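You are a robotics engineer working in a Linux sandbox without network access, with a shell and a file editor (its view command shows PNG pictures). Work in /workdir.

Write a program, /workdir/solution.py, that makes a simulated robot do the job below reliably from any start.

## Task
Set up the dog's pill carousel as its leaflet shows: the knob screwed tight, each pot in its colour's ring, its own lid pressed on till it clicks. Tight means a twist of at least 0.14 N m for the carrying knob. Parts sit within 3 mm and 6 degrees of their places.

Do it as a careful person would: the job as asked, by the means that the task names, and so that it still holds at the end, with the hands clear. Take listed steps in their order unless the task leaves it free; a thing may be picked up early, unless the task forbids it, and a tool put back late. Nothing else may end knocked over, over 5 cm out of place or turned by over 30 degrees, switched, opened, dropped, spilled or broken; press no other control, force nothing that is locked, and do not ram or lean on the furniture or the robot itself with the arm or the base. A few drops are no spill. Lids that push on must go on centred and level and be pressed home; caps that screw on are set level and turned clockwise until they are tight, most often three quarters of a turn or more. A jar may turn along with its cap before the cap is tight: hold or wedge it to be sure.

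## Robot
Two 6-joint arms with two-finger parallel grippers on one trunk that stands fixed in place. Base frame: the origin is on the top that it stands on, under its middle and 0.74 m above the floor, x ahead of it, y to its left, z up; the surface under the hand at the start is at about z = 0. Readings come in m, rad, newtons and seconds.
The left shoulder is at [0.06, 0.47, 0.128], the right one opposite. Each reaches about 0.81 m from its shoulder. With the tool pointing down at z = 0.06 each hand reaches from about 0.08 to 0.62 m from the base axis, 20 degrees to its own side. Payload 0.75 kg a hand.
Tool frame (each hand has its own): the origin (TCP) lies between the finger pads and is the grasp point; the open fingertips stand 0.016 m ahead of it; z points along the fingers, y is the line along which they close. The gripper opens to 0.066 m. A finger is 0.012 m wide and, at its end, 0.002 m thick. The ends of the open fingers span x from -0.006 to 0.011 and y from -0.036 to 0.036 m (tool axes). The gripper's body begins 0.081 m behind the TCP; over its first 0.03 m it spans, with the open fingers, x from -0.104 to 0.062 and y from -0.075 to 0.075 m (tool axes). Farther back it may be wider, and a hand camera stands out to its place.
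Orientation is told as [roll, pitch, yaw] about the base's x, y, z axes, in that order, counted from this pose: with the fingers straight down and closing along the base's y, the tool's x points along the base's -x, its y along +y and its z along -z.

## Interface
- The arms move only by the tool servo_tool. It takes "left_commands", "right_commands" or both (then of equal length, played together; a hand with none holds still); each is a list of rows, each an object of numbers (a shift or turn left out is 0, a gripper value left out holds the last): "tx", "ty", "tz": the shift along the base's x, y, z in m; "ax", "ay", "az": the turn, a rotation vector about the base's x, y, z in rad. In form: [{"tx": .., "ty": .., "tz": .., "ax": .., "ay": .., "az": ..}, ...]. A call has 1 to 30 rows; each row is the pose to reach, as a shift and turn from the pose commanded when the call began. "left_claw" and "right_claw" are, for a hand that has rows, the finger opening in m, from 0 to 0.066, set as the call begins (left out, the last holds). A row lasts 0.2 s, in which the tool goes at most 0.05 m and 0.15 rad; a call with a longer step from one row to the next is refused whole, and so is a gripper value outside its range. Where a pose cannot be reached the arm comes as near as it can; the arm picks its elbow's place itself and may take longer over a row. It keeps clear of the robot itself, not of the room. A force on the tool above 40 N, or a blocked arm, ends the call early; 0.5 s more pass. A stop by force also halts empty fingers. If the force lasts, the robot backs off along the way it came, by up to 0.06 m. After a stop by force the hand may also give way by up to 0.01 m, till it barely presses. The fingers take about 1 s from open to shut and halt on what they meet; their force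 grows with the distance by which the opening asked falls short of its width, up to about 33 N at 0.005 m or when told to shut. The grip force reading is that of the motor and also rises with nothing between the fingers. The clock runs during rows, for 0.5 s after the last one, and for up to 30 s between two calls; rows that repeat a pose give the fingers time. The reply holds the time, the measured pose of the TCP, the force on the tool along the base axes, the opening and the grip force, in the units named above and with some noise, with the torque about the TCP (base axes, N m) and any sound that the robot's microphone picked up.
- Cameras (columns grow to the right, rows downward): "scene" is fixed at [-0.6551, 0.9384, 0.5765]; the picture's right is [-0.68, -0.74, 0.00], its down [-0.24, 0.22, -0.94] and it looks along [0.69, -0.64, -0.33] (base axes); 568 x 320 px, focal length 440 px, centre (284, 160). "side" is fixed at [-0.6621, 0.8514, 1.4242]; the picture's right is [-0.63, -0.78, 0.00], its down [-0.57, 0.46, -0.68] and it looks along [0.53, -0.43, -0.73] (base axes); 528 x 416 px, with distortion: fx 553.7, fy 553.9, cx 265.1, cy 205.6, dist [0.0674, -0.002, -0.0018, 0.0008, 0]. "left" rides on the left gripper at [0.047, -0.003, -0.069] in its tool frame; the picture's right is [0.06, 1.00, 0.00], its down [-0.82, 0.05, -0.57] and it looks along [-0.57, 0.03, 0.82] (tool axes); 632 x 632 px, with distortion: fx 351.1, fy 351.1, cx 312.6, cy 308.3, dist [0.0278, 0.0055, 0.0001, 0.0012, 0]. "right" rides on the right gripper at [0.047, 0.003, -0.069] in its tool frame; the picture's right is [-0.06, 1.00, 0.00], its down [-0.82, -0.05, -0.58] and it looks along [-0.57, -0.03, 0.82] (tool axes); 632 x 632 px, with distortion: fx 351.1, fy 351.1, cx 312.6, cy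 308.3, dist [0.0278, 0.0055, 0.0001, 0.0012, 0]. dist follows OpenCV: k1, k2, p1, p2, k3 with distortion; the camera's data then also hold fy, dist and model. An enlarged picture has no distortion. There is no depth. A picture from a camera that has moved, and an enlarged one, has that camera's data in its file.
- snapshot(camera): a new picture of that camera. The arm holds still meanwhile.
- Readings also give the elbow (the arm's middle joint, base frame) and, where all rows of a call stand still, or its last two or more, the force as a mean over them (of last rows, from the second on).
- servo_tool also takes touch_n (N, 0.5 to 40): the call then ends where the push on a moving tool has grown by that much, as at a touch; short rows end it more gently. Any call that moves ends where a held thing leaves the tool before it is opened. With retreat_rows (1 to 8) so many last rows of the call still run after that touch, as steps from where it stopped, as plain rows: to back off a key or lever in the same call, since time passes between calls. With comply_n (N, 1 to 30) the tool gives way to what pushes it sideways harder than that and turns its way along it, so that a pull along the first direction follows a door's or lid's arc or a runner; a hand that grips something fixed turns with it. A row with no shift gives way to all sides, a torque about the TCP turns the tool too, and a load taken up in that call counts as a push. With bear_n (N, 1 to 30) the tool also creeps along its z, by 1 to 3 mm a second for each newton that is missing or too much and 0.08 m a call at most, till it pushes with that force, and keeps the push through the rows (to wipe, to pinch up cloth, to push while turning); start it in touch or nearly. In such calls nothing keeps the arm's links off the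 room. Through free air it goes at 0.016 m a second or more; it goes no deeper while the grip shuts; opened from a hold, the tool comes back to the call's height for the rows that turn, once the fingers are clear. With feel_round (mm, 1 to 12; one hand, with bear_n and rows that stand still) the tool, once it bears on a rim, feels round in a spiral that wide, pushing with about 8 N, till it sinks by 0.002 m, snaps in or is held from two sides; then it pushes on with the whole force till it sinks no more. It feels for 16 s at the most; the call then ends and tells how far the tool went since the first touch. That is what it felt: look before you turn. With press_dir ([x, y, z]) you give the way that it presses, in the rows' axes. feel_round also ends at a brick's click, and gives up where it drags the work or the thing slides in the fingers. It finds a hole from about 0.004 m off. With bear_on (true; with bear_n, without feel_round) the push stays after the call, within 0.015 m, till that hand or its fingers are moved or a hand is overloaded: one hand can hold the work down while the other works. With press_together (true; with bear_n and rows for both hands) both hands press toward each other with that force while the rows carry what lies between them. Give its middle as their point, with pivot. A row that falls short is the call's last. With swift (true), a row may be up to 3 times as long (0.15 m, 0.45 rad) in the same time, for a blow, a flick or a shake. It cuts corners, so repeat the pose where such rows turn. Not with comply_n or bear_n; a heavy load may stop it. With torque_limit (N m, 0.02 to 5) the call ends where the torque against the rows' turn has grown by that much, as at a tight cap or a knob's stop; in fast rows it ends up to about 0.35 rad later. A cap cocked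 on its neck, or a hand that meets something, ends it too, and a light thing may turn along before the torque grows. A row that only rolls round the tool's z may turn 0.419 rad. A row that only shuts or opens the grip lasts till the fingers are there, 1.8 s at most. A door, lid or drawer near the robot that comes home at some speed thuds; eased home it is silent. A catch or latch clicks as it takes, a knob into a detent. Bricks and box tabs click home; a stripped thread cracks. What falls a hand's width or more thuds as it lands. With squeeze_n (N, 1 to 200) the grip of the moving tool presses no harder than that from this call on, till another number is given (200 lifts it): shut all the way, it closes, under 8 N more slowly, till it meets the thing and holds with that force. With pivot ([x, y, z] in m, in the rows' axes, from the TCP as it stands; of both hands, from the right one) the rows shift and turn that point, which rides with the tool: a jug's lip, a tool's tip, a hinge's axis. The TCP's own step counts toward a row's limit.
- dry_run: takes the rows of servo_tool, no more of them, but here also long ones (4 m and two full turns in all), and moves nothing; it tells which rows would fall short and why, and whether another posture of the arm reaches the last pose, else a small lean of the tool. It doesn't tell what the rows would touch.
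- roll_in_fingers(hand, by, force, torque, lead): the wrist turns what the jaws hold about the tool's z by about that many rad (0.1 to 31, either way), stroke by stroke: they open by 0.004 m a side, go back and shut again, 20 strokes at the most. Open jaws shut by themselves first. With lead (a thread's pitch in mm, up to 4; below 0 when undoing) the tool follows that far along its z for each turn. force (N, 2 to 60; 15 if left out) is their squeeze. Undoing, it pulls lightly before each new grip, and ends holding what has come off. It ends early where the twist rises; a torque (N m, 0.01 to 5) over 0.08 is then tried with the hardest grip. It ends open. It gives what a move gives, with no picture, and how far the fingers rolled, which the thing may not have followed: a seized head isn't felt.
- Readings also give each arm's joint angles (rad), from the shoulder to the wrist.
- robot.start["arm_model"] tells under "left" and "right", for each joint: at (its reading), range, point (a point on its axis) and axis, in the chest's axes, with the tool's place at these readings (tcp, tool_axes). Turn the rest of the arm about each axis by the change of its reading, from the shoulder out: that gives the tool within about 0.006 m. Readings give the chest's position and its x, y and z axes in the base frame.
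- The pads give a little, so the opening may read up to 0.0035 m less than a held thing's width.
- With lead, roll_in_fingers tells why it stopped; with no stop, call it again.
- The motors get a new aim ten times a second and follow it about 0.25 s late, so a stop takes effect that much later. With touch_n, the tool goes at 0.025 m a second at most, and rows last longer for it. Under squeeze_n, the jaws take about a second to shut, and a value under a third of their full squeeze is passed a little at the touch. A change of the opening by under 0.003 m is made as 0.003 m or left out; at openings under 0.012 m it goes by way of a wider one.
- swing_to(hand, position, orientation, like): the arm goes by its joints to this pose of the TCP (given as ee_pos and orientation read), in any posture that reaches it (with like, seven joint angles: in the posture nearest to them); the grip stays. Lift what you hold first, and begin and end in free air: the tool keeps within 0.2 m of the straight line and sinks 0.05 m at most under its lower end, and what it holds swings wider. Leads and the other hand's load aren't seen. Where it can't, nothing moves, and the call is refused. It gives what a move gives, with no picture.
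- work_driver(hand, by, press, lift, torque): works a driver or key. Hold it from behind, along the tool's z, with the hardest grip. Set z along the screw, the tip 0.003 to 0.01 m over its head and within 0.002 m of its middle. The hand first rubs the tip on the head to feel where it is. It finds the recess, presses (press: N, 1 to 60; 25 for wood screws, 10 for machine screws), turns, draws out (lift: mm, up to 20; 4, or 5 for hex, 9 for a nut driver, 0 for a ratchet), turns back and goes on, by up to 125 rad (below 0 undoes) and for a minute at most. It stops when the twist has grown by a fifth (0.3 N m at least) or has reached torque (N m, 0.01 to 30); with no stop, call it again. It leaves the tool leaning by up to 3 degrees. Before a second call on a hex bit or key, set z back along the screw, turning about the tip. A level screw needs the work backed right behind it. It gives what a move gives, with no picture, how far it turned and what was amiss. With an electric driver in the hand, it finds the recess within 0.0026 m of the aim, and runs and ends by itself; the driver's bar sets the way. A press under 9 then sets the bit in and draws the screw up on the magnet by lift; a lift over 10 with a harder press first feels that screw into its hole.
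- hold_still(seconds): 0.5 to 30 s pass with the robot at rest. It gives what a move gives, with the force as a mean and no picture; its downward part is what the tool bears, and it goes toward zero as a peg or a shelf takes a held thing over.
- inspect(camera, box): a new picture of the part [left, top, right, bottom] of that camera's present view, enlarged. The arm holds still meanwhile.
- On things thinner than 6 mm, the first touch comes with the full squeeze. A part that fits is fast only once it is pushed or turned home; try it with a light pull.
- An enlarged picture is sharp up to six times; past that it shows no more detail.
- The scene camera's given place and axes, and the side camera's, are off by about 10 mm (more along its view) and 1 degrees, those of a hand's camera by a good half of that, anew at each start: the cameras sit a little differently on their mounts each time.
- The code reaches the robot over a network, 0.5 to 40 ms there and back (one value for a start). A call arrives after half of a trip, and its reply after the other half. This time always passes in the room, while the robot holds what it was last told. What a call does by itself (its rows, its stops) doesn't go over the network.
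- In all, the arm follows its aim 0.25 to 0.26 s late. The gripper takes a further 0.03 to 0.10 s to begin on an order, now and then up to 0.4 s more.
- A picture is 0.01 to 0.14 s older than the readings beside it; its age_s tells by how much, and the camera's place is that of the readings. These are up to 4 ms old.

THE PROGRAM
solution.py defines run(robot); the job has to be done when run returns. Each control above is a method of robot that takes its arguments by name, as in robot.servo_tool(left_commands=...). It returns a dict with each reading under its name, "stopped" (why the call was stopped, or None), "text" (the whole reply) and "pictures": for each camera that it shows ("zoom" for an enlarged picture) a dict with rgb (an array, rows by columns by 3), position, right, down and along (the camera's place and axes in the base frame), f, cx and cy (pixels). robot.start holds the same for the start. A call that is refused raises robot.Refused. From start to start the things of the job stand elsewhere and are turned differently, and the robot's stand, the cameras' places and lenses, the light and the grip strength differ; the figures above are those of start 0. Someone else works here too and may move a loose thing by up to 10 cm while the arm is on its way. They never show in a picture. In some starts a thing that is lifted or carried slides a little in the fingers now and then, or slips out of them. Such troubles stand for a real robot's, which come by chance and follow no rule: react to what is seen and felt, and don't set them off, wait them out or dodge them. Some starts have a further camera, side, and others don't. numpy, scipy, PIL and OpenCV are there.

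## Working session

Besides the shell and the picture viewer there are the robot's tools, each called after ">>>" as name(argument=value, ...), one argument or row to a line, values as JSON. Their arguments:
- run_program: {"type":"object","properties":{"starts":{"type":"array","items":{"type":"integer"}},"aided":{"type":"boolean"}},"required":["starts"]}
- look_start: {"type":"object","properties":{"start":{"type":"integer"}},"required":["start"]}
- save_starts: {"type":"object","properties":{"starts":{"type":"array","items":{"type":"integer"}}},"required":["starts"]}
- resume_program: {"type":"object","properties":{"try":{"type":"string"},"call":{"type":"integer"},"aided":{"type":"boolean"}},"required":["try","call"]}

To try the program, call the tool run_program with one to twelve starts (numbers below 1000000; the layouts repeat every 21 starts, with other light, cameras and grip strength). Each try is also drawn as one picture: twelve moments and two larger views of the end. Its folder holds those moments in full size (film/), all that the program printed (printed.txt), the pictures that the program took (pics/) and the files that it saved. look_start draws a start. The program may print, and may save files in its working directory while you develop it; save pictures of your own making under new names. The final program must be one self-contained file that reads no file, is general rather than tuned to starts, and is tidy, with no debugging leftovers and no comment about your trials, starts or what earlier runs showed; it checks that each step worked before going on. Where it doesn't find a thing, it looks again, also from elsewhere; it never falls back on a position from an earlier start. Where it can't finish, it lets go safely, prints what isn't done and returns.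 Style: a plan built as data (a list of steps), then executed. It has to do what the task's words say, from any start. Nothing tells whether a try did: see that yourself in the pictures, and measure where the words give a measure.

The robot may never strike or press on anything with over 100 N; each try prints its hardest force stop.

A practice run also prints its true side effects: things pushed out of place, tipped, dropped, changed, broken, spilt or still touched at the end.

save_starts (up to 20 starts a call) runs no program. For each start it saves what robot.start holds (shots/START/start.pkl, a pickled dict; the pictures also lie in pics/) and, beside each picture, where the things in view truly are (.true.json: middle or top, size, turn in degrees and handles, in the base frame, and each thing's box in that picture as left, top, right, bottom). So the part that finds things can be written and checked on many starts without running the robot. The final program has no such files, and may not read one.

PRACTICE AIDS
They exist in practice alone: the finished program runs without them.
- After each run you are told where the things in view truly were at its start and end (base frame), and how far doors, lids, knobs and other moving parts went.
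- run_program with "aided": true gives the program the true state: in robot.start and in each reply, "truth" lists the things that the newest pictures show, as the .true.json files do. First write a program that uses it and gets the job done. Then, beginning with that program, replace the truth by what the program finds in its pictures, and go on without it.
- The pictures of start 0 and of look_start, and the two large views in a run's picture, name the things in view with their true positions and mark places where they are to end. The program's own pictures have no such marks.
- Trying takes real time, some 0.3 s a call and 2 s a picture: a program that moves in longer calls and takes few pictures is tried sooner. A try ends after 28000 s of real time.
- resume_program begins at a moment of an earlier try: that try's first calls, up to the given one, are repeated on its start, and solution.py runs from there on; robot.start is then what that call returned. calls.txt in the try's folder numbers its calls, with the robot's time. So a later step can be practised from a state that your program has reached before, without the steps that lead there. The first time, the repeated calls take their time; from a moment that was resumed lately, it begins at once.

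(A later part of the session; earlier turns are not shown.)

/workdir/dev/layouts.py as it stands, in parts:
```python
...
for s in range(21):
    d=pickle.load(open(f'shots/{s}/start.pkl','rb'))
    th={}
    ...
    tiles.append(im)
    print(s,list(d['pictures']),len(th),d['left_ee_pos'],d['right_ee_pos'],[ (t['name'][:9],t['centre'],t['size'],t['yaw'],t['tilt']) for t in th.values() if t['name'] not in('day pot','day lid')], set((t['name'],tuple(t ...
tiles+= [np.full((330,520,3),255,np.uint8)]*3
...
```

View /workdir/dev/layouts.png

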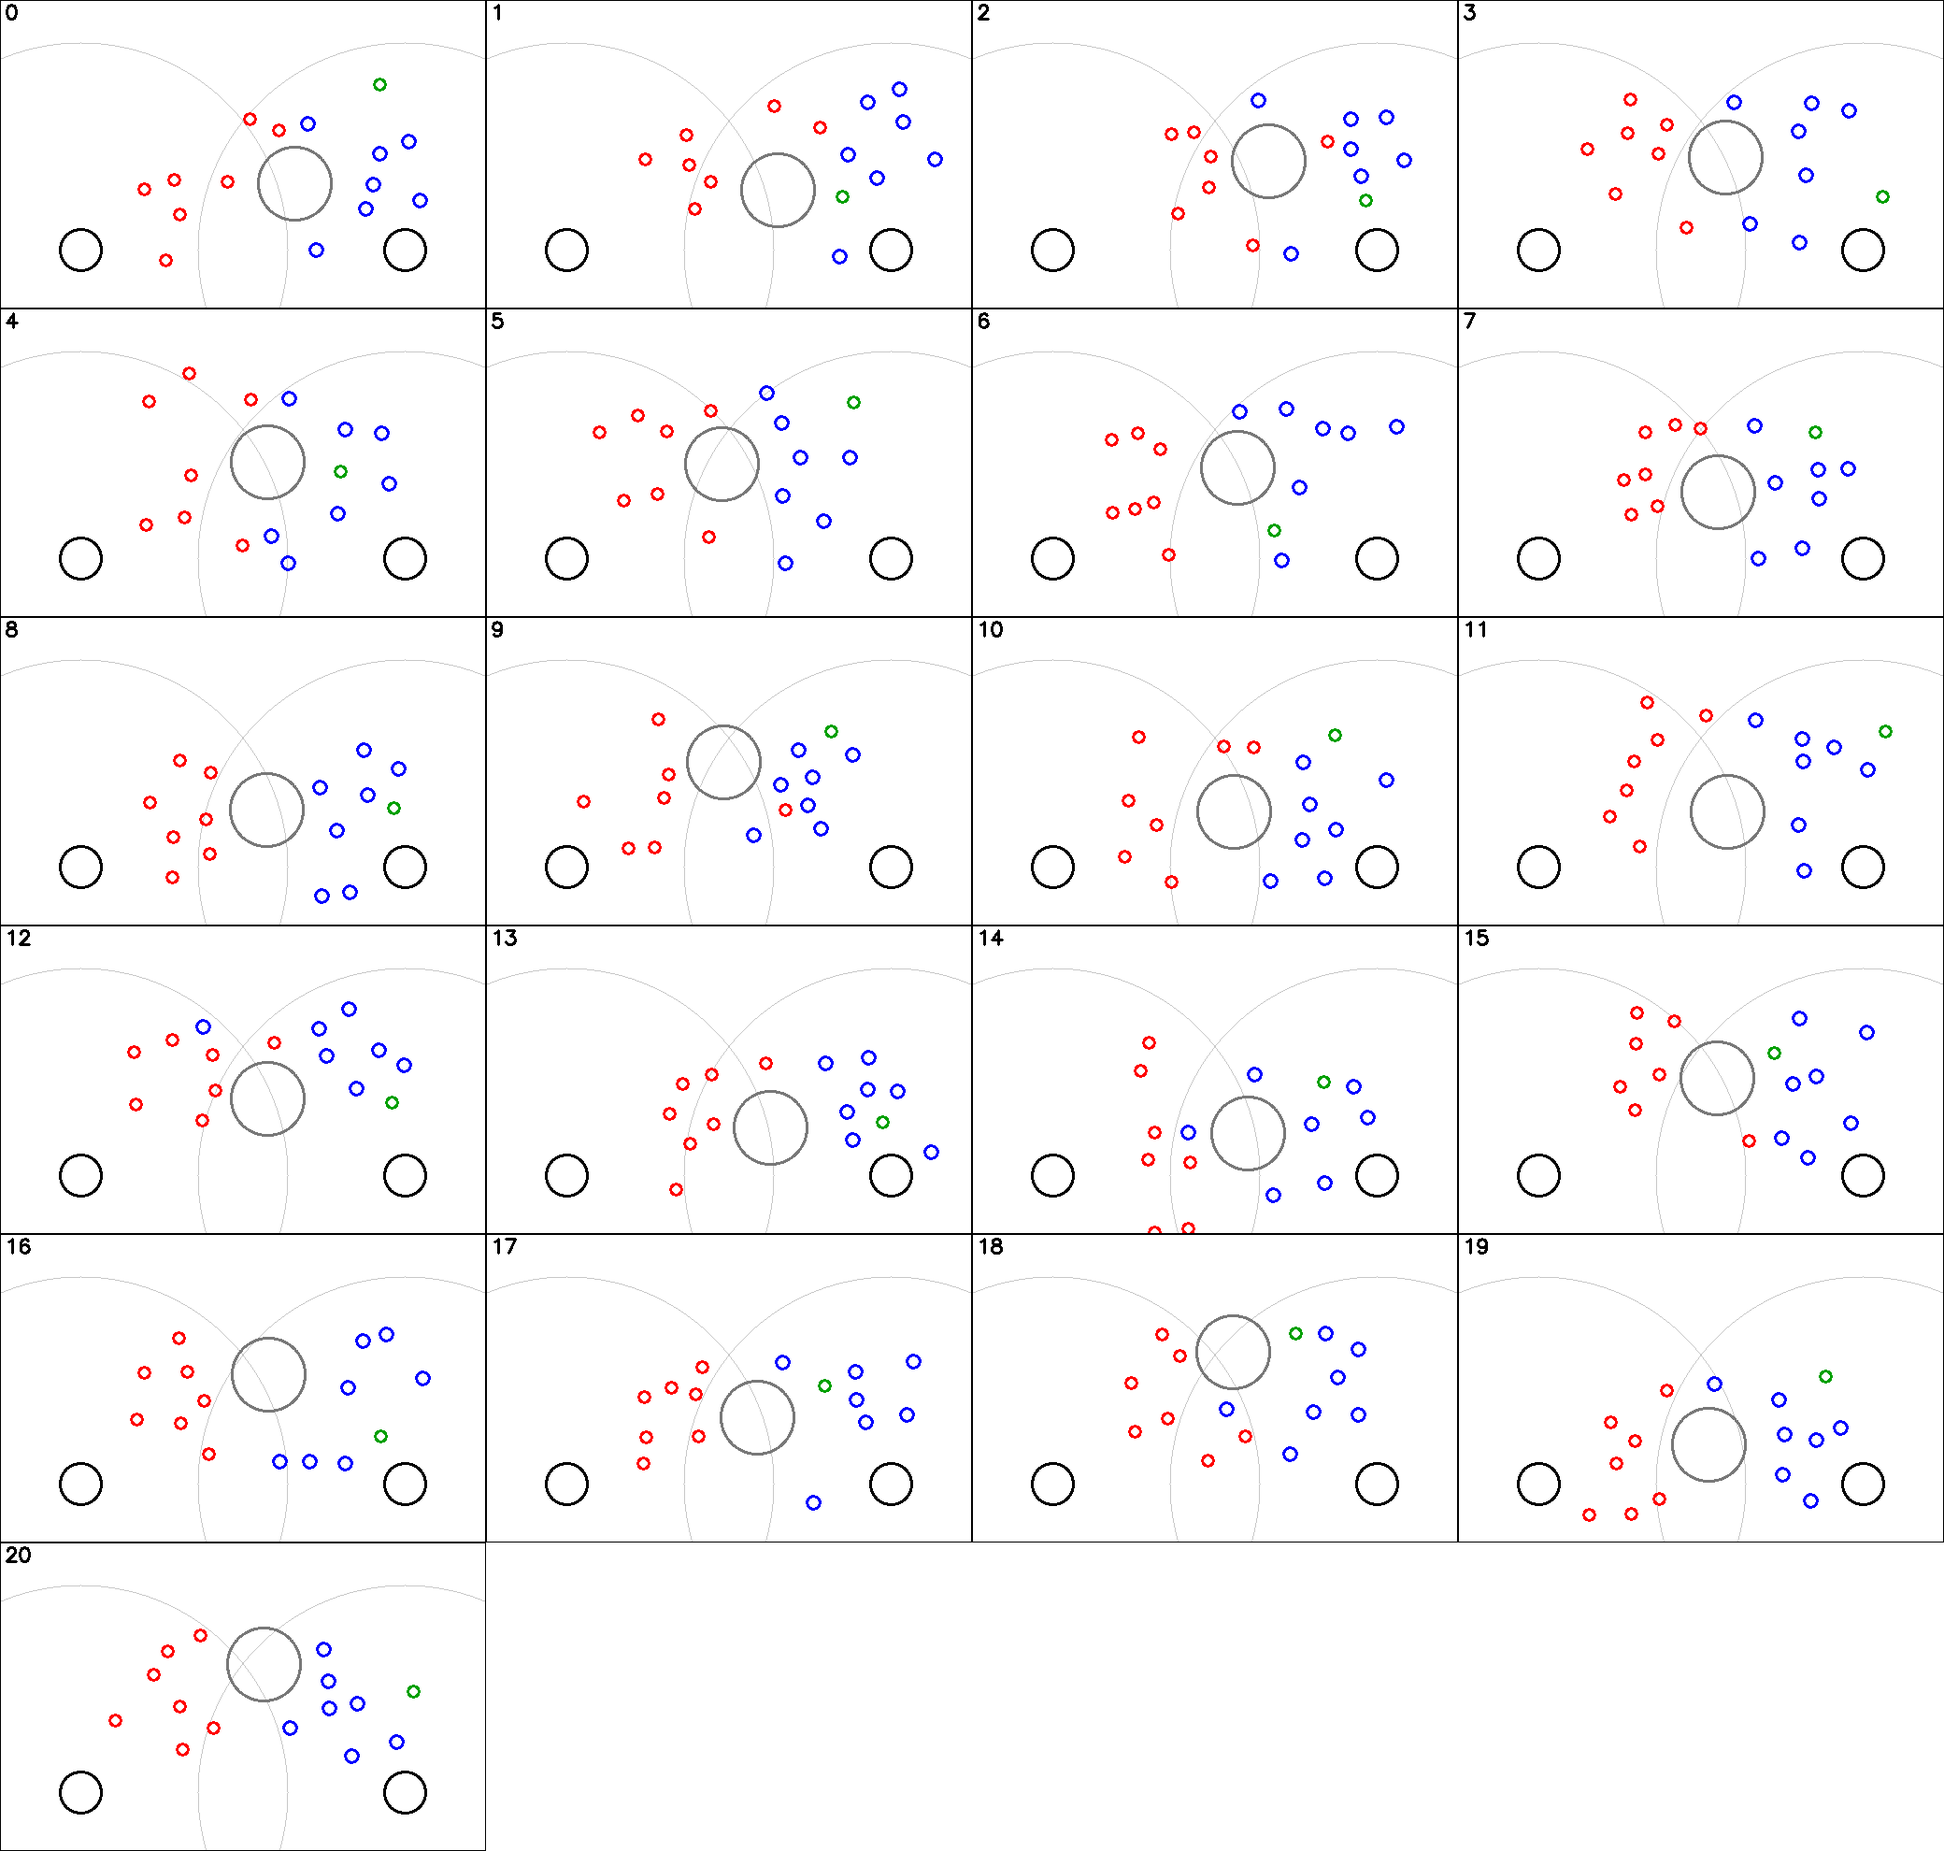

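```bash
cd /workdir; cat > dev/mont.py <<'E'
import pickle,numpy as np,cv2,sys
def mont(cam,starts,out,cols,scale=1):
    t=[]
    for s in starts:
        d=pickle.load(open(f'shots/{s}/start.pkl','rb'))
        if cam not in d['pictures']: continue
        im=d['pictures'][cam]['rgb'][:,:,::-1].copy()
        im=cv2.resize(im,None,fx=scale,fy=scale,interpolation=cv2.INTER_AREA)
        cv2.putText(im,str(s),(5,20),0,.7,(0,0,255),2); t.append(im)
    H=max(i.shape[0] for i in t);W=max(i.shape[1] for i in t)
    t=[cv2.copyMakeBorder(i,0,H-i.shape[0],0,W-i.shape[1],0) for i in t]
    while len(t)%cols: t.append(t[0]*0)
    cv2.imwrite(out,np.vstack([np.hstack(t[i:i+cols]) for i in range(0,len(t),cols)]))
if __name__=='__main__':
    mont('side',range(12),'dev/m_side.png',4,.95)
    mont('right',range(12),'dev/m_right.png',4,.75)
    mont('left',range(12),'dev/m_left.png',4,.75)
    mont('scene',range(12),'dev/m_scene.png',3)
    for s in range(40):
        d=pickle.load(open(f'shots/{s}/start.pkl','rb'))
        print(s,{c:(p['rgb'].shape[:2],p['f'],np.round(p['position'],2).tolist()) for c,p in d['pictures'].items()}, d['chest position'], d['arm_model']['left']['point'][1], d['arm_model']['right']['point'][1])
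E
python3 dev/mont.py
```

```text
0 {'scene': ((320, 568), 439.6, [-0.66, 0.94, 0.58]), 'right': ((632, 632), 351.1, [0.25, -0.29, 0.35]), 'left': ((632, 632), 351.1, [0.35, 0.47, 0.34]), 'side': ((416, 528), 553.7, [-0.66, 0.85, 1.42])} [-0.0, -0.0, 0.128] [0.06, 0.47, 0.0] [0.06, -0.47, 0.0]
1 {'scene': ((320, 568), 415.5, [-0.03, -1.02, 0.41]), 'right': ((632, 632), 351.1, [0.22, -0.4, 0.35]), 'left': ((632, 632), 351.1, [0.24, -0.01, 0.28]), 'side': ((416, 528), 418.9, [0.65, -0.82, 0.68])} [-0.0001, -0.0, 0.1282] [0.06, 0.47, 0.0] [0.06, -0.47, 0.0]
2 {'scene': ((320, 568), 439.6, [-0.2, -1.25, 0.52]), 'right': ((632, 632), 351.1, [0.28, -0.34, 0.33]), 'left': ((632, 632), 351.1, [0.35, 0.47, 0.32]), 'side': ((416, 528), 505.3, [-0.01, 0.48, 0.96])} [-0.0001, -0.0001, 0.128] [0.06, 0.47, 0.0] [0.06, -0.47, 0.0]
3 {'scene': ((320, 568), 363.7, [0.08, -0.98, 0.56]), 'right': ((632, 632), 351.1, [0.29, -0.25, 0.33]), 'left': ((632, 632), 351.1, [0.24, 0.01, 0.28]), 'side': ((416, 528), 453.4, [-0.01, 0.4, 0.96])} [0.0, 0.0, 0.128] [0.06, 0.47, 0.0] [0.06, -0.47, 0.0]
4 {'scene': ((320, 568), 419.2, [0.11, -0.94, 0.56]), 'right': ((632, 632), 351.1, [0.27, -0.34, 0.31]), 'left': ((632, 632), 351.1, [0.3, 0.04, 0.28]), 'side': ((416, 528), 553.7, [-0.53, 0.76, 0.86])} [0.0001, -0.0001, 0.1281] [0.06, 0.47, 0.0] [0.06, -0.47, 0.0]
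5 {'scene': ((320, 568), 439.6, [0.16, 0.86, 0.4]), 'right': ((632, 632), 351.1, [0.27, -0.15, 0.32]), 'left': ((632, 632), 351.1, [0.29, 0.09, 0.28]), 'side': ((416, 528), 440.5, [0.52, -0.67, 0.72])} [0.0002, 0.0001, 0.128] [0.06, 0.47, 0.0] [0.06, -0.47, 0.0]
6 {'scene': ((320, 568), 438.9, [-0.33, 0.56, 0.5]), 'right': ((632, 632), 351.1, [0.24, -0.2, 0.34]), 'left': ((632, 632), 351.1, [0.29, 0.12, 0.32]), 'side': ((416, 528), 553.7, [-0.65, -1.09, 1.24])} [-0.0, 0.0, 0.128] [0.06, 0.47, 0.0] [0.06, -0.47, 0.0]
7 {'scene': ((320, 568), 411.2, [0.07, -0.9, 0.34]), 'right': ((632, 632), 351.1, [0.29, -0.35, 0.39]), 'left': ((632, 632), 351.1, [0.24, -0.01, 0.28]), 'side': ((416, 528), 477.8, [-0.1, -0.45, 0.85])} [0.0001, 0.0, 0.1281] [0.06, 0.47, 0.0] [0.06, -0.47, 0.0]
8 {'scene': ((320, 568), 421.8, [-0.32, 0.59, 0.35]), 'right': ((632, 632), 351.1, [0.23, -0.31, 0.4]), 'left': ((632, 632), 351.1, [0.24, -0.0, 0.28]), 'side': ((416, 528), 553.7, [-0.68, 1.49, 1.3])} [-0.0001, 0.0, 0.1278] [0.06, 0.47, 0.0] [0.06, -0.47, 0.0]
9 {'scene': ((320, 568), 439.6, [0.45, -1.17, 0.49]), 'right': ((632, 632), 351.1, [0.24, -0.2, 0.36]), 'left': ((632, 632), 351.1, [0.3, 0.07, 0.28]), 'side': ((416, 528), 553.7, [-0.71, 1.1, 1.09])} [0.0, -0.0001, 0.128] [0.06, 0.47, 0.0] [0.06, -0.47, 0.0]
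10 {'scene': ((320, 568), 418.2, [0.55, 0.68, 0.4]), 'right': ((632, 632), 351.1, [0.29, -0.33, 0.37]), 'left': ((632, 632), 351.1, [0.24, -0.01, 0.28]), 'side': ((416, 528), 553.7, [-0.53, 0.64, 0.8])} [-0.0001, 0.0001, 0.1279] [0.06, 0.47, 0.0] [0.06, -0.47, 0.0]
11 {'scene': ((320, 568), 439.6, [0.51, 1.06, 0.55]), 'right': ((632, 632), 351.1, [0.27, -0.31, 0.31]), 'left': ((632, 632), 351.1, [0.24, 0.0, 0.28]), 'side': ((416, 528), 553.7, [-0.82, 1.34, 1.47])} [-0.0, -0.0, 0.128] [0.06, 0.47, 0.0] [0.06, -0.47, 0.0]
12 {'scene': ((320, 568), 439.6, [-0.19, -1.18, 0.49]), 'right': ((632, 632), 351.1, [0.27, -0.16, 0.31]), 'left': ((632, 632), 351.1, [0.28, 0.12, 0.28]), 'side': ((416, 528), 459.1, [0.68, -0.59, 0.82])} [0.0, -0.0001, 0.1281] [0.06, 0.47, 0.0] [0.06, -0.47, 0.0]
13 {'scene': ((320, 568), 383.0, [0.28, -1.05, 0.46]), 'right': ((632, 632), 351.1, [0.23, -0.31, 0.38]), 'left': ((632, 632), 351.1, [0.35, 0.47, 0.27]), 'side': ((416, 528), 376.3, [-0.24, 0.57, 0.88])} [0.0002, 0.0001, 0.1279] [0.06, 0.47, 0.0] [0.06, -0.47, 0.0]
14 {'scene': ((320, 568), 439.6, [-0.71, 0.74, 0.49]), 'right': ((632, 632), 351.1, [0.29, -0.4, 0.34]), 'left': ((632, 632), 351.1, [0.24, -0.01, 0.28]), 'side': ((416, 528), 553.7, [-0.45, 0.75, 1.46])} [0.0, 0.0001, 0.1282] [0.06, 0.47, 0.0] [0.06, -0.47, 0.0]
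15 {'scene': ((320, 568), 439.6, [-0.31, 0.52, 0.37]), 'right': ((632, 632), 351.1, [0.25, -0.19, 0.34]), 'left': ((632, 632), 351.1, [0.29, 0.09, 0.28]), 'side': ((416, 528), 407.9, [-0.11, 0.25, 0.89])} [0.0001, 0.0, 0.1279] [0.06, 0.47, 0.0] [0.06, -0.47, 0.0]
16 {'scene': ((320, 568), 439.6, [-0.45, 0.51, 0.34]), 'right': ((632, 632), 351.1, [0.35, -0.47, 0.28]), 'left': ((632, 632), 351.1, [0.3, 0.05, 0.28]), 'side': ((416, 528), 553.7, [-0.58, -1.1, 1.27])} [-0.0002, -0.0003, 0.1278] [0.06, 0.47, 0.0] [0.06, -0.47, 0.0]
17 {'scene': ((320, 568), 439.6, [-0.39, 0.52, 0.32]), 'right': ((632, 632), 351.1, [0.26, -0.29, 0.4]), 'left': ((632, 632), 351.1, [0.3, 0.05, 0.28]), 'side': ((416, 528), 553.7, [-0.64, 0.98, 1.06])} [0.0001, -0.0002, 0.1279] [0.06, 0.47, 0.0] [0.06, -0.47, 0.0]
18 {'scene': ((320, 568), 392.7, [0.08, -0.9, 0.46]), 'right': ((632, 632), 351.1, [0.33, -0.31, 0.33]), 'left': ((632, 632), 351.1, [0.3, 0.04, 0.28]), 'side': ((416, 528), 553.7, [-0.55, -0.99, 1.3])} [-0.0, -0.0, 0.128] [0.06, 0.47, 0.0] [0.06, -0.47, 0.0]
19 {'scene': ((320, 568), 439.6, [-0.61, 0.83, 0.61]), 'right': ((632, 632), 351.1, [0.26, -0.17, 0.35]), 'left': ((632, 632), 351.1, [0.28, 0.13, 0.28]), 'side': ((416, 528), 553.7, [-0.68, 0.89, 1.24])} [0.0001, -0.0, 0.128] [0.06, 0.47, 0.0] [0.06, -0.47, 0.0]
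20 {'scene': ((320, 568), 439.6, [-0.39, 0.56, 0.4]), 'right': ((632, 632), 351.1, [0.3, -0.23, 0.32]), 'left': ((632, 632), 351.1, [0.3, 0.06, 0.28]), 'side': ((416, 528), 553.7, [-0.78, 1.34, 1.47])} [-0.0001, -0.0, 0.128] [0.06, 0.47, 0.0] [0.06, -0.47, 0.0]
21 {'scene': ((320, 568), 439.6, [-0.4, 0.62, 0.37]), 'right': ((632, 632), 351.1, [0.23, -0.31, 0.41]), 'left': ((632, 632), 351.1, [0.24, -0.01, 0.28]), 'side': ((416, 528), 498.2, [0.56, -0.8, 0.74])} [0.0, 0.0001, 0.128] [0.06, 0.47, 0.0] [0.06, -0.47, 0.0]
22 {'scene': ((320, 568), 439.6, [-0.34, 0.66, 0.56]), 'right': ((632, 632), 351.1, [0.28, -0.49, 0.33]), 'left': ((632, 632), 351.1, [0.35, 0.47, 0.33]), 'side': ((416, 528), 553.7, [-0.1, 0.75, 1.21])} [-0.0, -0.0001, 0.1282] [0.06, 0.47, 0.0] [0.06, -0.47, 0.0]
23 {'scene': ((320, 568), 439.6, [-0.25, 0.69, 0.54]), 'right': ((632, 632), 351.1, [0.35, -0.44, 0.32]), 'left': ((632, 632), 351.1, [0.35, 0.47, 0.31]), 'side': ((416, 528), 553.7, [-0.14, 0.67, 1.22])} [-0.0002, 0.0, 0.128] [0.06, 0.47, 0.0] [0.06, -0.47, 0.0]
24 {'scene': ((320, 568), 439.6, [0.47, 0.79, 0.32]), 'right': ((632, 632), 351.1, [0.25, -0.2, 0.36]), 'left': ((632, 632), 351.1, [0.3, 0.05, 0.28]), 'side': ((416, 528), 491.2, [-0.24, -0.65, 0.83])} [-0.0, 0.0001, 0.1279] [0.06, 0.47, 0.0] [0.06, -0.47, 0.0]
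25 {'scene': ((320, 568), 439.6, [-0.02, -1.25, 0.69]), 'right': ((632, 632), 351.1, [0.23, -0.31, 0.4]), 'left': ((632, 632), 351.1, [0.24, 0.01, 0.28]), 'side': ((416, 528), 489.5, [0.45, -0.87, 0.66])} [0.0001, -0.0002, 0.1278] [0.06, 0.47, 0.0] [0.06, -0.47, 0.0]
26 {'scene': ((320, 568), 439.6, [0.28, 0.88, 0.36]), 'right': ((632, 632), 351.1, [0.26, -0.16, 0.33]), 'left': ((632, 632), 351.1, [0.29, 0.1, 0.28]), 'side': ((416, 528), 502.1, [-0.26, -0.42, 0.74])} [-0.0, 0.0001, 0.128] [0.06, 0.47, 0.0] [0.06, -0.47, 0.0]
27 {'scene': ((320, 568), 439.6, [-0.34, 0.59, 0.4]), 'right': ((632, 632), 351.1, [0.26, -0.17, 0.33]), 'left': ((632, 632), 351.1, [0.29, 0.1, 0.31]), 'side': ((416, 528), 553.7, [-0.34, -1.24, 1.31])} [-0.0, 0.0002, 0.1281] [0.06, 0.47, 0.0] [0.06, -0.47, 0.0]
28 {'scene': ((320, 568), 415.3, [-0.17, 0.58, 0.39]), 'right': ((632, 632), 351.1, [0.3, -0.31, 0.29]), 'left': ((632, 632), 351.1, [0.3, 0.04, 0.28]), 'side': ((416, 528), 453.6, [0.15, -0.83, 0.58])} [-0.0001, -0.0, 0.1277] [0.06, 0.47, 0.0] [0.06, -0.47, 0.0]
29 {'scene': ((320, 568), 385.9, [0.56, -0.84, 0.46]), 'right': ((632, 632), 351.1, [0.28, -0.33, 0.39]), 'left': ((632, 632), 351.1, [0.24, -0.01, 0.28]), 'side': ((416, 528), 487.6, [-0.33, -0.49, 0.75])} [0.0, 0.0001, 0.1281] [0.06, 0.47, 0.0] [0.06, -0.47, 0.0]
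30 {'scene': ((320, 568), 409.3, [0.11, -0.85, 0.42]), 'right': ((632, 632), 351.1, [0.37, -0.3, 0.28]), 'left': ((632, 632), 351.1, [0.3, 0.08, 0.28]), 'side': ((416, 528), 542.1, [-0.18, -0.38, 0.91])} [-0.0, 0.0, 0.128] [0.06, 0.47, 0.0] [0.06, -0.47, 0.0]
31 {'scene': ((320, 568), 439.6, [0.44, 0.73, 0.33]), 'right': ((632, 632), 351.1, [0.27, -0.34, 0.35]), 'left': ((632, 632), 351.1, [0.3, 0.04, 0.28]), 'side': ((416, 528), 553.7, [-0.6, 1.04, 1.0])} [-0.0001, -0.0001, 0.1278] [0.06, 0.47, 0.0] [0.06, -0.47, 0.0]
32 {'scene': ((320, 568), 439.6, [-0.69, 0.73, 0.62]), 'right': ((632, 632), 351.1, [0.25, -0.3, 0.4]), 'left': ((632, 632), 351.1, [0.3, 0.04, 0.28]), 'side': ((416, 528), 469.6, [-0.31, 0.3, 0.87])} [-0.0001, 0.0002, 0.1281] [0.06, 0.47, 0.0] [0.06, -0.47, 0.0]
33 {'scene': ((320, 568), 403.2, [0.02, -0.89, 0.44]), 'right': ((632, 632), 351.1, [0.25, -0.18, 0.35]), 'left': ((632, 632), 351.1, [0.3, 0.06, 0.28]), 'side': ((416, 528), 553.7, [-0.9, 1.26, 1.35])} [0.0001, -0.0001, 0.1281] [0.06, 0.47, 0.0] [0.06, -0.47, 0.0]
34 {'scene': ((320, 568), 407.9, [-0.42, 0.68, 0.57]), 'right': ((632, 632), 351.1, [0.21, -0.37, 0.39]), 'left': ((632, 632), 351.1, [0.35, 0.47, 0.27]), 'side': ((416, 528), 553.7, [-0.27, -0.88, 1.21])} [0.0001, 0.0001, 0.128] [0.06, 0.47, 0.0] [0.06, -0.47, 0.0]
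35 {'scene': ((320, 568), 423.1, [0.27, -0.99, 0.43]), 'right': ((632, 632), 351.1, [0.26, -0.34, 0.36]), 'left': ((632, 632), 351.1, [0.24, -0.01, 0.28]), 'side': ((416, 528), 551.5, [-0.42, 0.59, 1.05])} [-0.0001, -0.0, 0.1281] [0.06, 0.47, 0.0] [0.06, -0.47, 0.0]
36 {'scene': ((320, 568), 417.4, [0.21, 0.73, 0.44]), 'right': ((632, 632), 351.1, [0.29, -0.25, 0.33]), 'left': ((632, 632), 351.1, [0.3, 0.07, 0.32]), 'side': ((416, 528), 553.7, [-0.17, 0.66, 1.03])} [-0.0, -0.0, 0.128] [0.06, 0.47, 0.0] [0.06, -0.47, 0.0]
37 {'scene': ((320, 568), 370.6, [0.61, 0.66, 0.52]), 'right': ((632, 632), 351.1, [0.35, -0.47, 0.28]), 'left': ((632, 632), 351.1, [0.24, 0.0, 0.28]), 'side': ((416, 528), 532.8, [-0.24, -0.7, 0.72])} [0.0, -0.0, 0.1282] [0.06, 0.47, 0.0] [0.06, -0.47, 0.0]
38 {'scene': ((320, 568), 426.0, [-0.35, 0.54, 0.37]), 'right': ((632, 632), 351.1, [0.31, -0.37, 0.31]), 'left': ((632, 632), 351.1, [0.24, 0.02, 0.28]), 'side': ((416, 528), 553.7, [-0.26, -0.93, 1.05])} [-0.0001, 0.0001, 0.128] [0.06, 0.47, 0.0] [0.06, -0.47, 0.0]
39 {'scene': ((320, 568), 432.4, [0.41, 0.75, 0.33]), 'right': ((632, 632), 351.1, [0.36, -0.36, 0.33]), 'left': ((632, 632), 351.1, [0.3, 0.06, 0.28]), 'side': ((416, 528), 469.6, [0.05, -0.63, 0.85])} [0.0, -0.0001, 0.1279] [0.06, 0.47, 0.0] [0.06, -0.47, 0.0]
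```

View /workdir/dev/m_side.png

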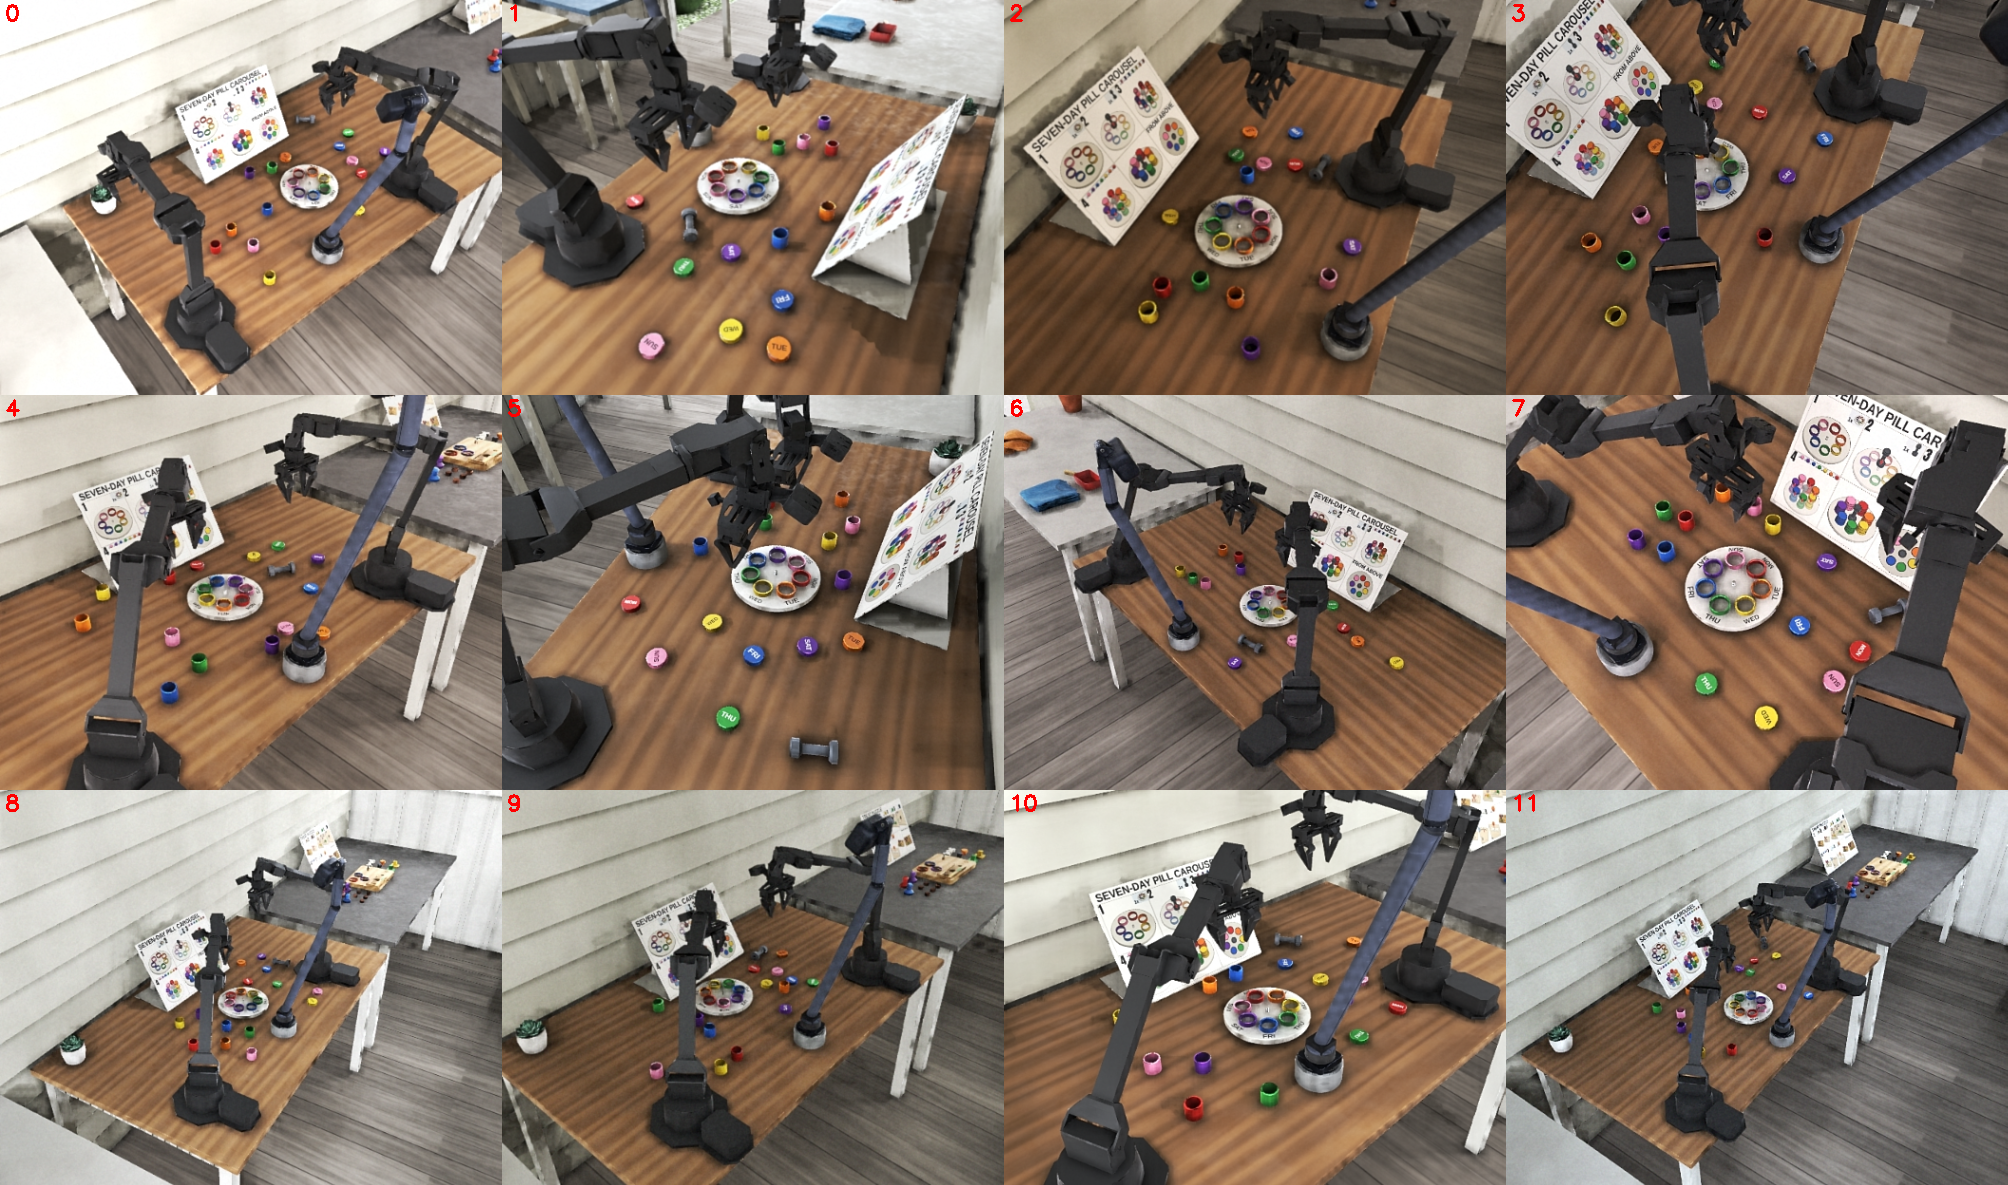

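View /workdir/dev/m_right.png

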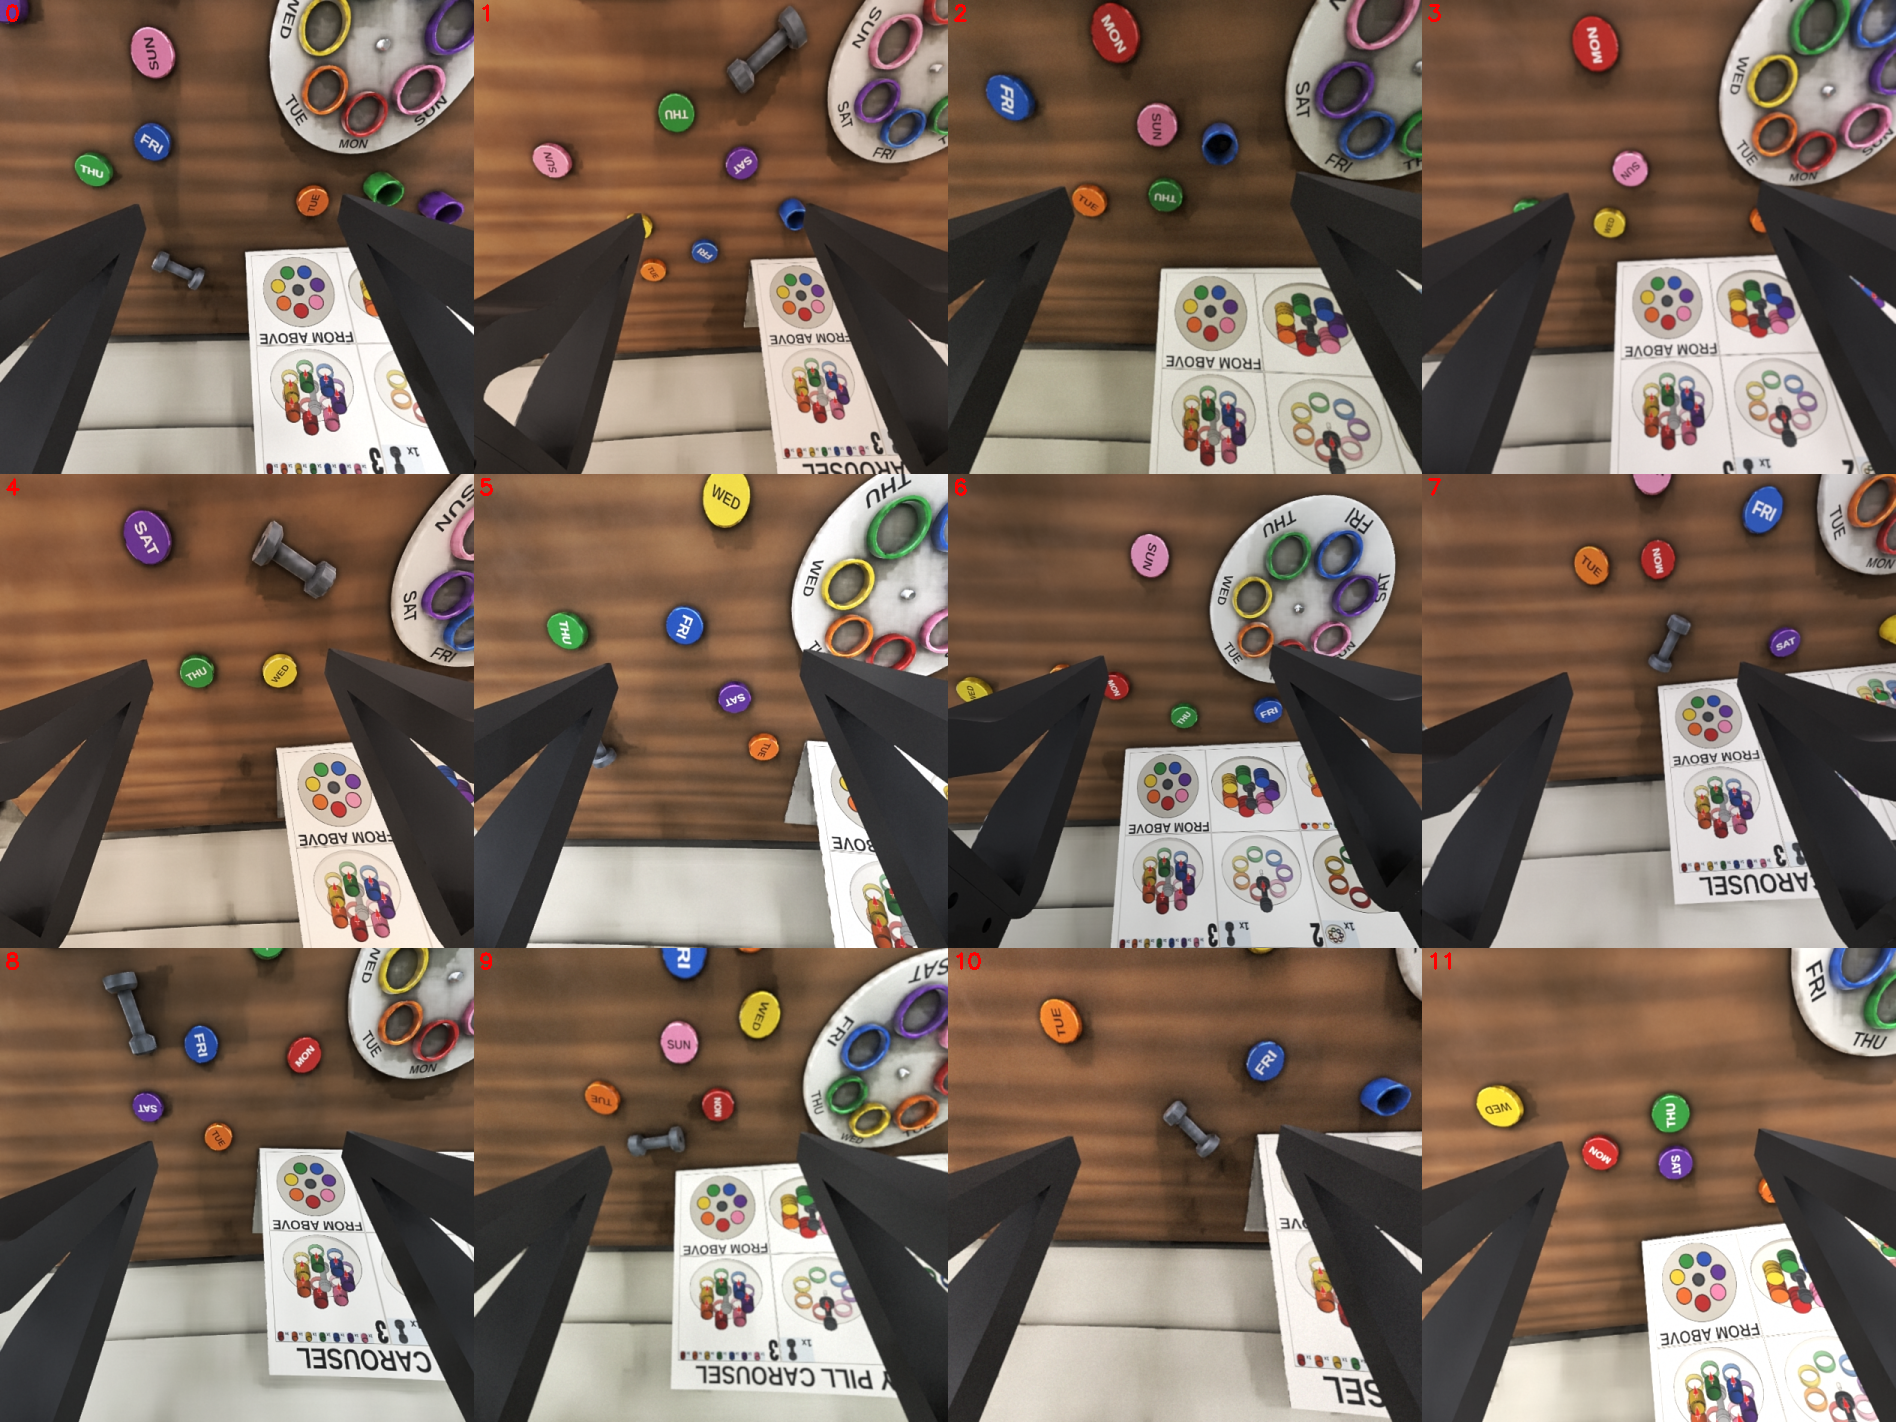

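```bash
cd /workdir; cat > solution.py <<'E'
import numpy as np, os, sys, time, pickle
from scipy.spatial.transform import Rotation as Rot
def run(robot):
    print(os.getcwd(), os.listdir('.'), sys.path, os.path.exists('/workdir/dev'))
    print([a for a in dir(robot) if not a.startswith('__')])
    s=robot.start
    print(s.keys()); print(s.get('truth'))
    t=time.time()
    r=robot.inspect(camera='side',box=[180,60,310,190]); print(time.time()-t, r['text'], r.keys(), {k:v for k,v in r['pictures']['zoom'].items() if k!='rgb'}, r['pictures']['zoom']['rgb'].shape)
    t=time.time()
    r=robot.inspect(camera='right',box=[190,315,290,415]); print(time.time()-t, r['pictures']['zoom']['rgb'].shape)
    t=time.time()
    rows=[dict(tx=0.02*k,ty=-0.02*k,tz=-0.025*k) for k in range(1,7)]
    r=robot.servo_tool(right_commands=rows); print(time.time()-t, r['text'], r.keys(), list(r['pictures']))
    t=time.time()
    r=robot.snapshot(camera='right'); print(time.time()-t, r['text'], r.keys(), list(r['pictures']))
    rows=[dict(tx=0.0,ty=0.0,tz=0.0) for k in range(1,3)]
    r=robot.servo_tool(right_commands=rows); print(time.time()-t, r['text'], r.keys(), list(r['pictures']))
    r=robot.dry_run(right_commands=[dict(tx=0.3)]); print(r)
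E
```

```text
(no output)
```

>>> run_program(
  starts=[0],
  aided=true,
)

```text
start 0: the program ran to its end; ended at 3 s after 6 calls; force stops 0; side effects: none; picture: runs/003_start0/film.png
truly, at the start (base frame, m): pill carousel base middle [0.252, -0.151, 0.016], turned -93.0 degrees; day pot middle [0.236, 0.285, 0.017], turned 14.0 degrees; day pot middle [0.263, 0.2, 0.017], turned -167.0 degrees; day pot middle [0.032, 0.223, 0.017], turned 60.0 degrees; day pot middle [0.407, -0.103, 0.017], turned -164.0 degrees; day pot middle [0.259, 0.044, 0.017], turned 150.0 degrees; day pot middle [0.438, -0.019, 0.017], turned -23.0 degrees; day pot middle [0.164, 0.183, 0.017], turned 11.0 degrees; day lid middle [0.181, -0.355, 0.006], turned 73.0 degrees; day lid middle [0.427, -0.189, 0.006], turned 170.0 degrees; day lid middle [0.06, -0.212, 0.006], turned -166.0 degrees; day lid middle [0.373, -0.481, 0.006], turned 68.0 degrees; day lid middle [0.34, -0.397, 0.006], turned 53.0 degrees; day lid middle [0.204, -0.512, 0.006], turned -53.0 degrees; day lid middle [0.251, -0.378, 0.006], turned -178.0 degrees; carrying knob middle [0.54, -0.395, 0.017], turned -124.0 degrees
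truly, at the end (base frame, m): pill carousel base middle [0.252, -0.151, 0.016], turned -93.0 degrees; day pot middle [0.236, 0.285, 0.017], turned 14.0 degrees; day pot middle [0.263, 0.2, 0.017], turned -167.0 degrees; day pot middle [0.032, 0.223, 0.017], turned 60.0 degrees; day pot middle [0.407, -0.103, 0.017], turned -164.0 degrees; day pot middle [0.259, 0.044, 0.017], turned 150.0 degrees; day pot middle [0.438, -0.019, 0.017], turned -23.0 degrees; day pot middle [0.164, 0.183, 0.017], turned 11.0 degrees; day lid middle [0.181, -0.355, 0.006], turned 73.0 degrees; day lid middle [0.427, -0.189, 0.006], turned 170.0 degrees; day lid middle [0.06, -0.212, 0.006], turned -166.0 degrees; day lid middle [0.373, -0.481, 0.006], turned 68.0 degrees; day lid middle [0.34, -0.397, 0.006], turned 53.0 degrees; day lid middle [0.204, -0.512, 0.006], turned -53.0 degrees; day lid middle [0.251, -0.378, 0.006], turned -178.0 degrees; carrying knob middle [0.54, -0.395, 0.017], turned -124.0 degrees
tched; short by 0.093 m and 0.0 rad; no clear posture reaches the last pose from here)', 'right hand would fall short': 'row 1 (row 1: the arm is stretched; short by 0.093 m and 0.0 rad; no clear posture reaches the last pose from here)', 'truth': [{'name': 'pill carousel base', 'centre': [0.252, -0.151, 0.016], 'size': [0.212, 0.212, 0.032], 'yaw': -93.0, 'tilt': 0, 'foot_top_z': [0.0, 0.032]}, {'name': 'day pot', 'centre': [0.236, 0.285, 0.017], 'size': [0.036, 0.036, 0.034], 'yaw': 14.0, 'tilt': 0, 'foot_top_z': [0.0, 0.034]}, {'name': 'day pot', 'centre': [0.263, 0.2, 0.017], 'size': [0.036, 0.036, 0.034], 'yaw': -167.0, 'tilt': 0, 'foot_top_z': [0.0, 0.034]}, {'name': 'day pot', 'centre': [0.032, 0.223, 0.017], 'size': [0.036, 0.036, 0.034], 'yaw': 60.0, 'tilt': 0, 'foot_top_z':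 [0.0, 0.034]}, {'name': 'day pot', 'centre': [0.407, -0.103, 0.017], 'size': [0.036, 0.036, 0.034], 'yaw': -164.0, 'tilt': 0, 'foot_top_z': [0.0, 0.034]}, {'name': 'day pot', 'centre': [0.259, 0.044, 0.017], 'size': [0.036, 0.036, 0.034], 'yaw': 150.0, 'tilt': 0, 'foot_top_z': [0.0, 0.034]}, {'name': 'day pot', 'centre': [0.438, -0.019, 0.017], 'size': [0.036, 0.036, 0.034], 'yaw': -23.0, 'tilt': 0, 'foot_top_z': [0.0, 0.034]}, {'name': 'day pot', 'centre': [0.164, 0.183, 0.017], 'size': [0.036, 0.036, 0.034], 'yaw': 11.0, 'tilt': 0, 'foot_top_z': [0.0, 0.034]}, {'name': 'day lid', 'centre': [0.181, -0.355, 0.006], 'size': [0.042, 0.042, 0.012], 'yaw': 73.0, 'tilt': 0, 'foot_top_z': [0.0, 0.013]}, {'name': 'day lid', 'centre': [0.427, -0.189, 0.006], 'size': [0.042, 0.042, 0.012], 'yaw': 170.0, 'tilt': 0, 'foot_top_z': [0.0, 0.013]}, {'name': 'day lid', 'centre': [0.06, -0.212, 0.006], 'size': [0.042, 0.042, 0.012], 'yaw': -166.0, 'tilt': 0, 'foot_top_z': [0.0, 0.013]}, {'name': 'day lid', 'centre': [0.373, -0.481, 0.006], 'size': [0.042, 0.042, 0.012], 'yaw': 68.0, 'tilt': 0, 'foot_top_z': [0.0, 0.013]}, {'name': 'day lid', 'centre': [0.34, -0.397, 0.006], 'size': [0.042, 0.042, 0.012], 'yaw': 53.0, 'tilt': 0, 'foot_top_z': [0.0, 0.013]}, {'name': 'day lid', 'centre': [0.204, -0.512, 0.006], 'size': [0.042, 0.042, 0.012], 'yaw': -53.0, 'tilt': 0, 'foot_top_z': [0.0, 0.013]}, {'name': 'day lid', 'centre': [0.251, -0.378, 0.006], 'size': [0.042, 0.042, 0.012], 'yaw': -178.0, 'tilt': 0, 'foot_top_z': [0.0, 0.013]}, {'name': 'carrying knob', 'centre': [0.54, -0.395, 0.017], 'size': [0.036, 0.036, 0.079], 'yaw': -124.0, 'tilt': 92, 'foot_top_z': [-0.002, 0.036]}], 'pictures': {}}
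```

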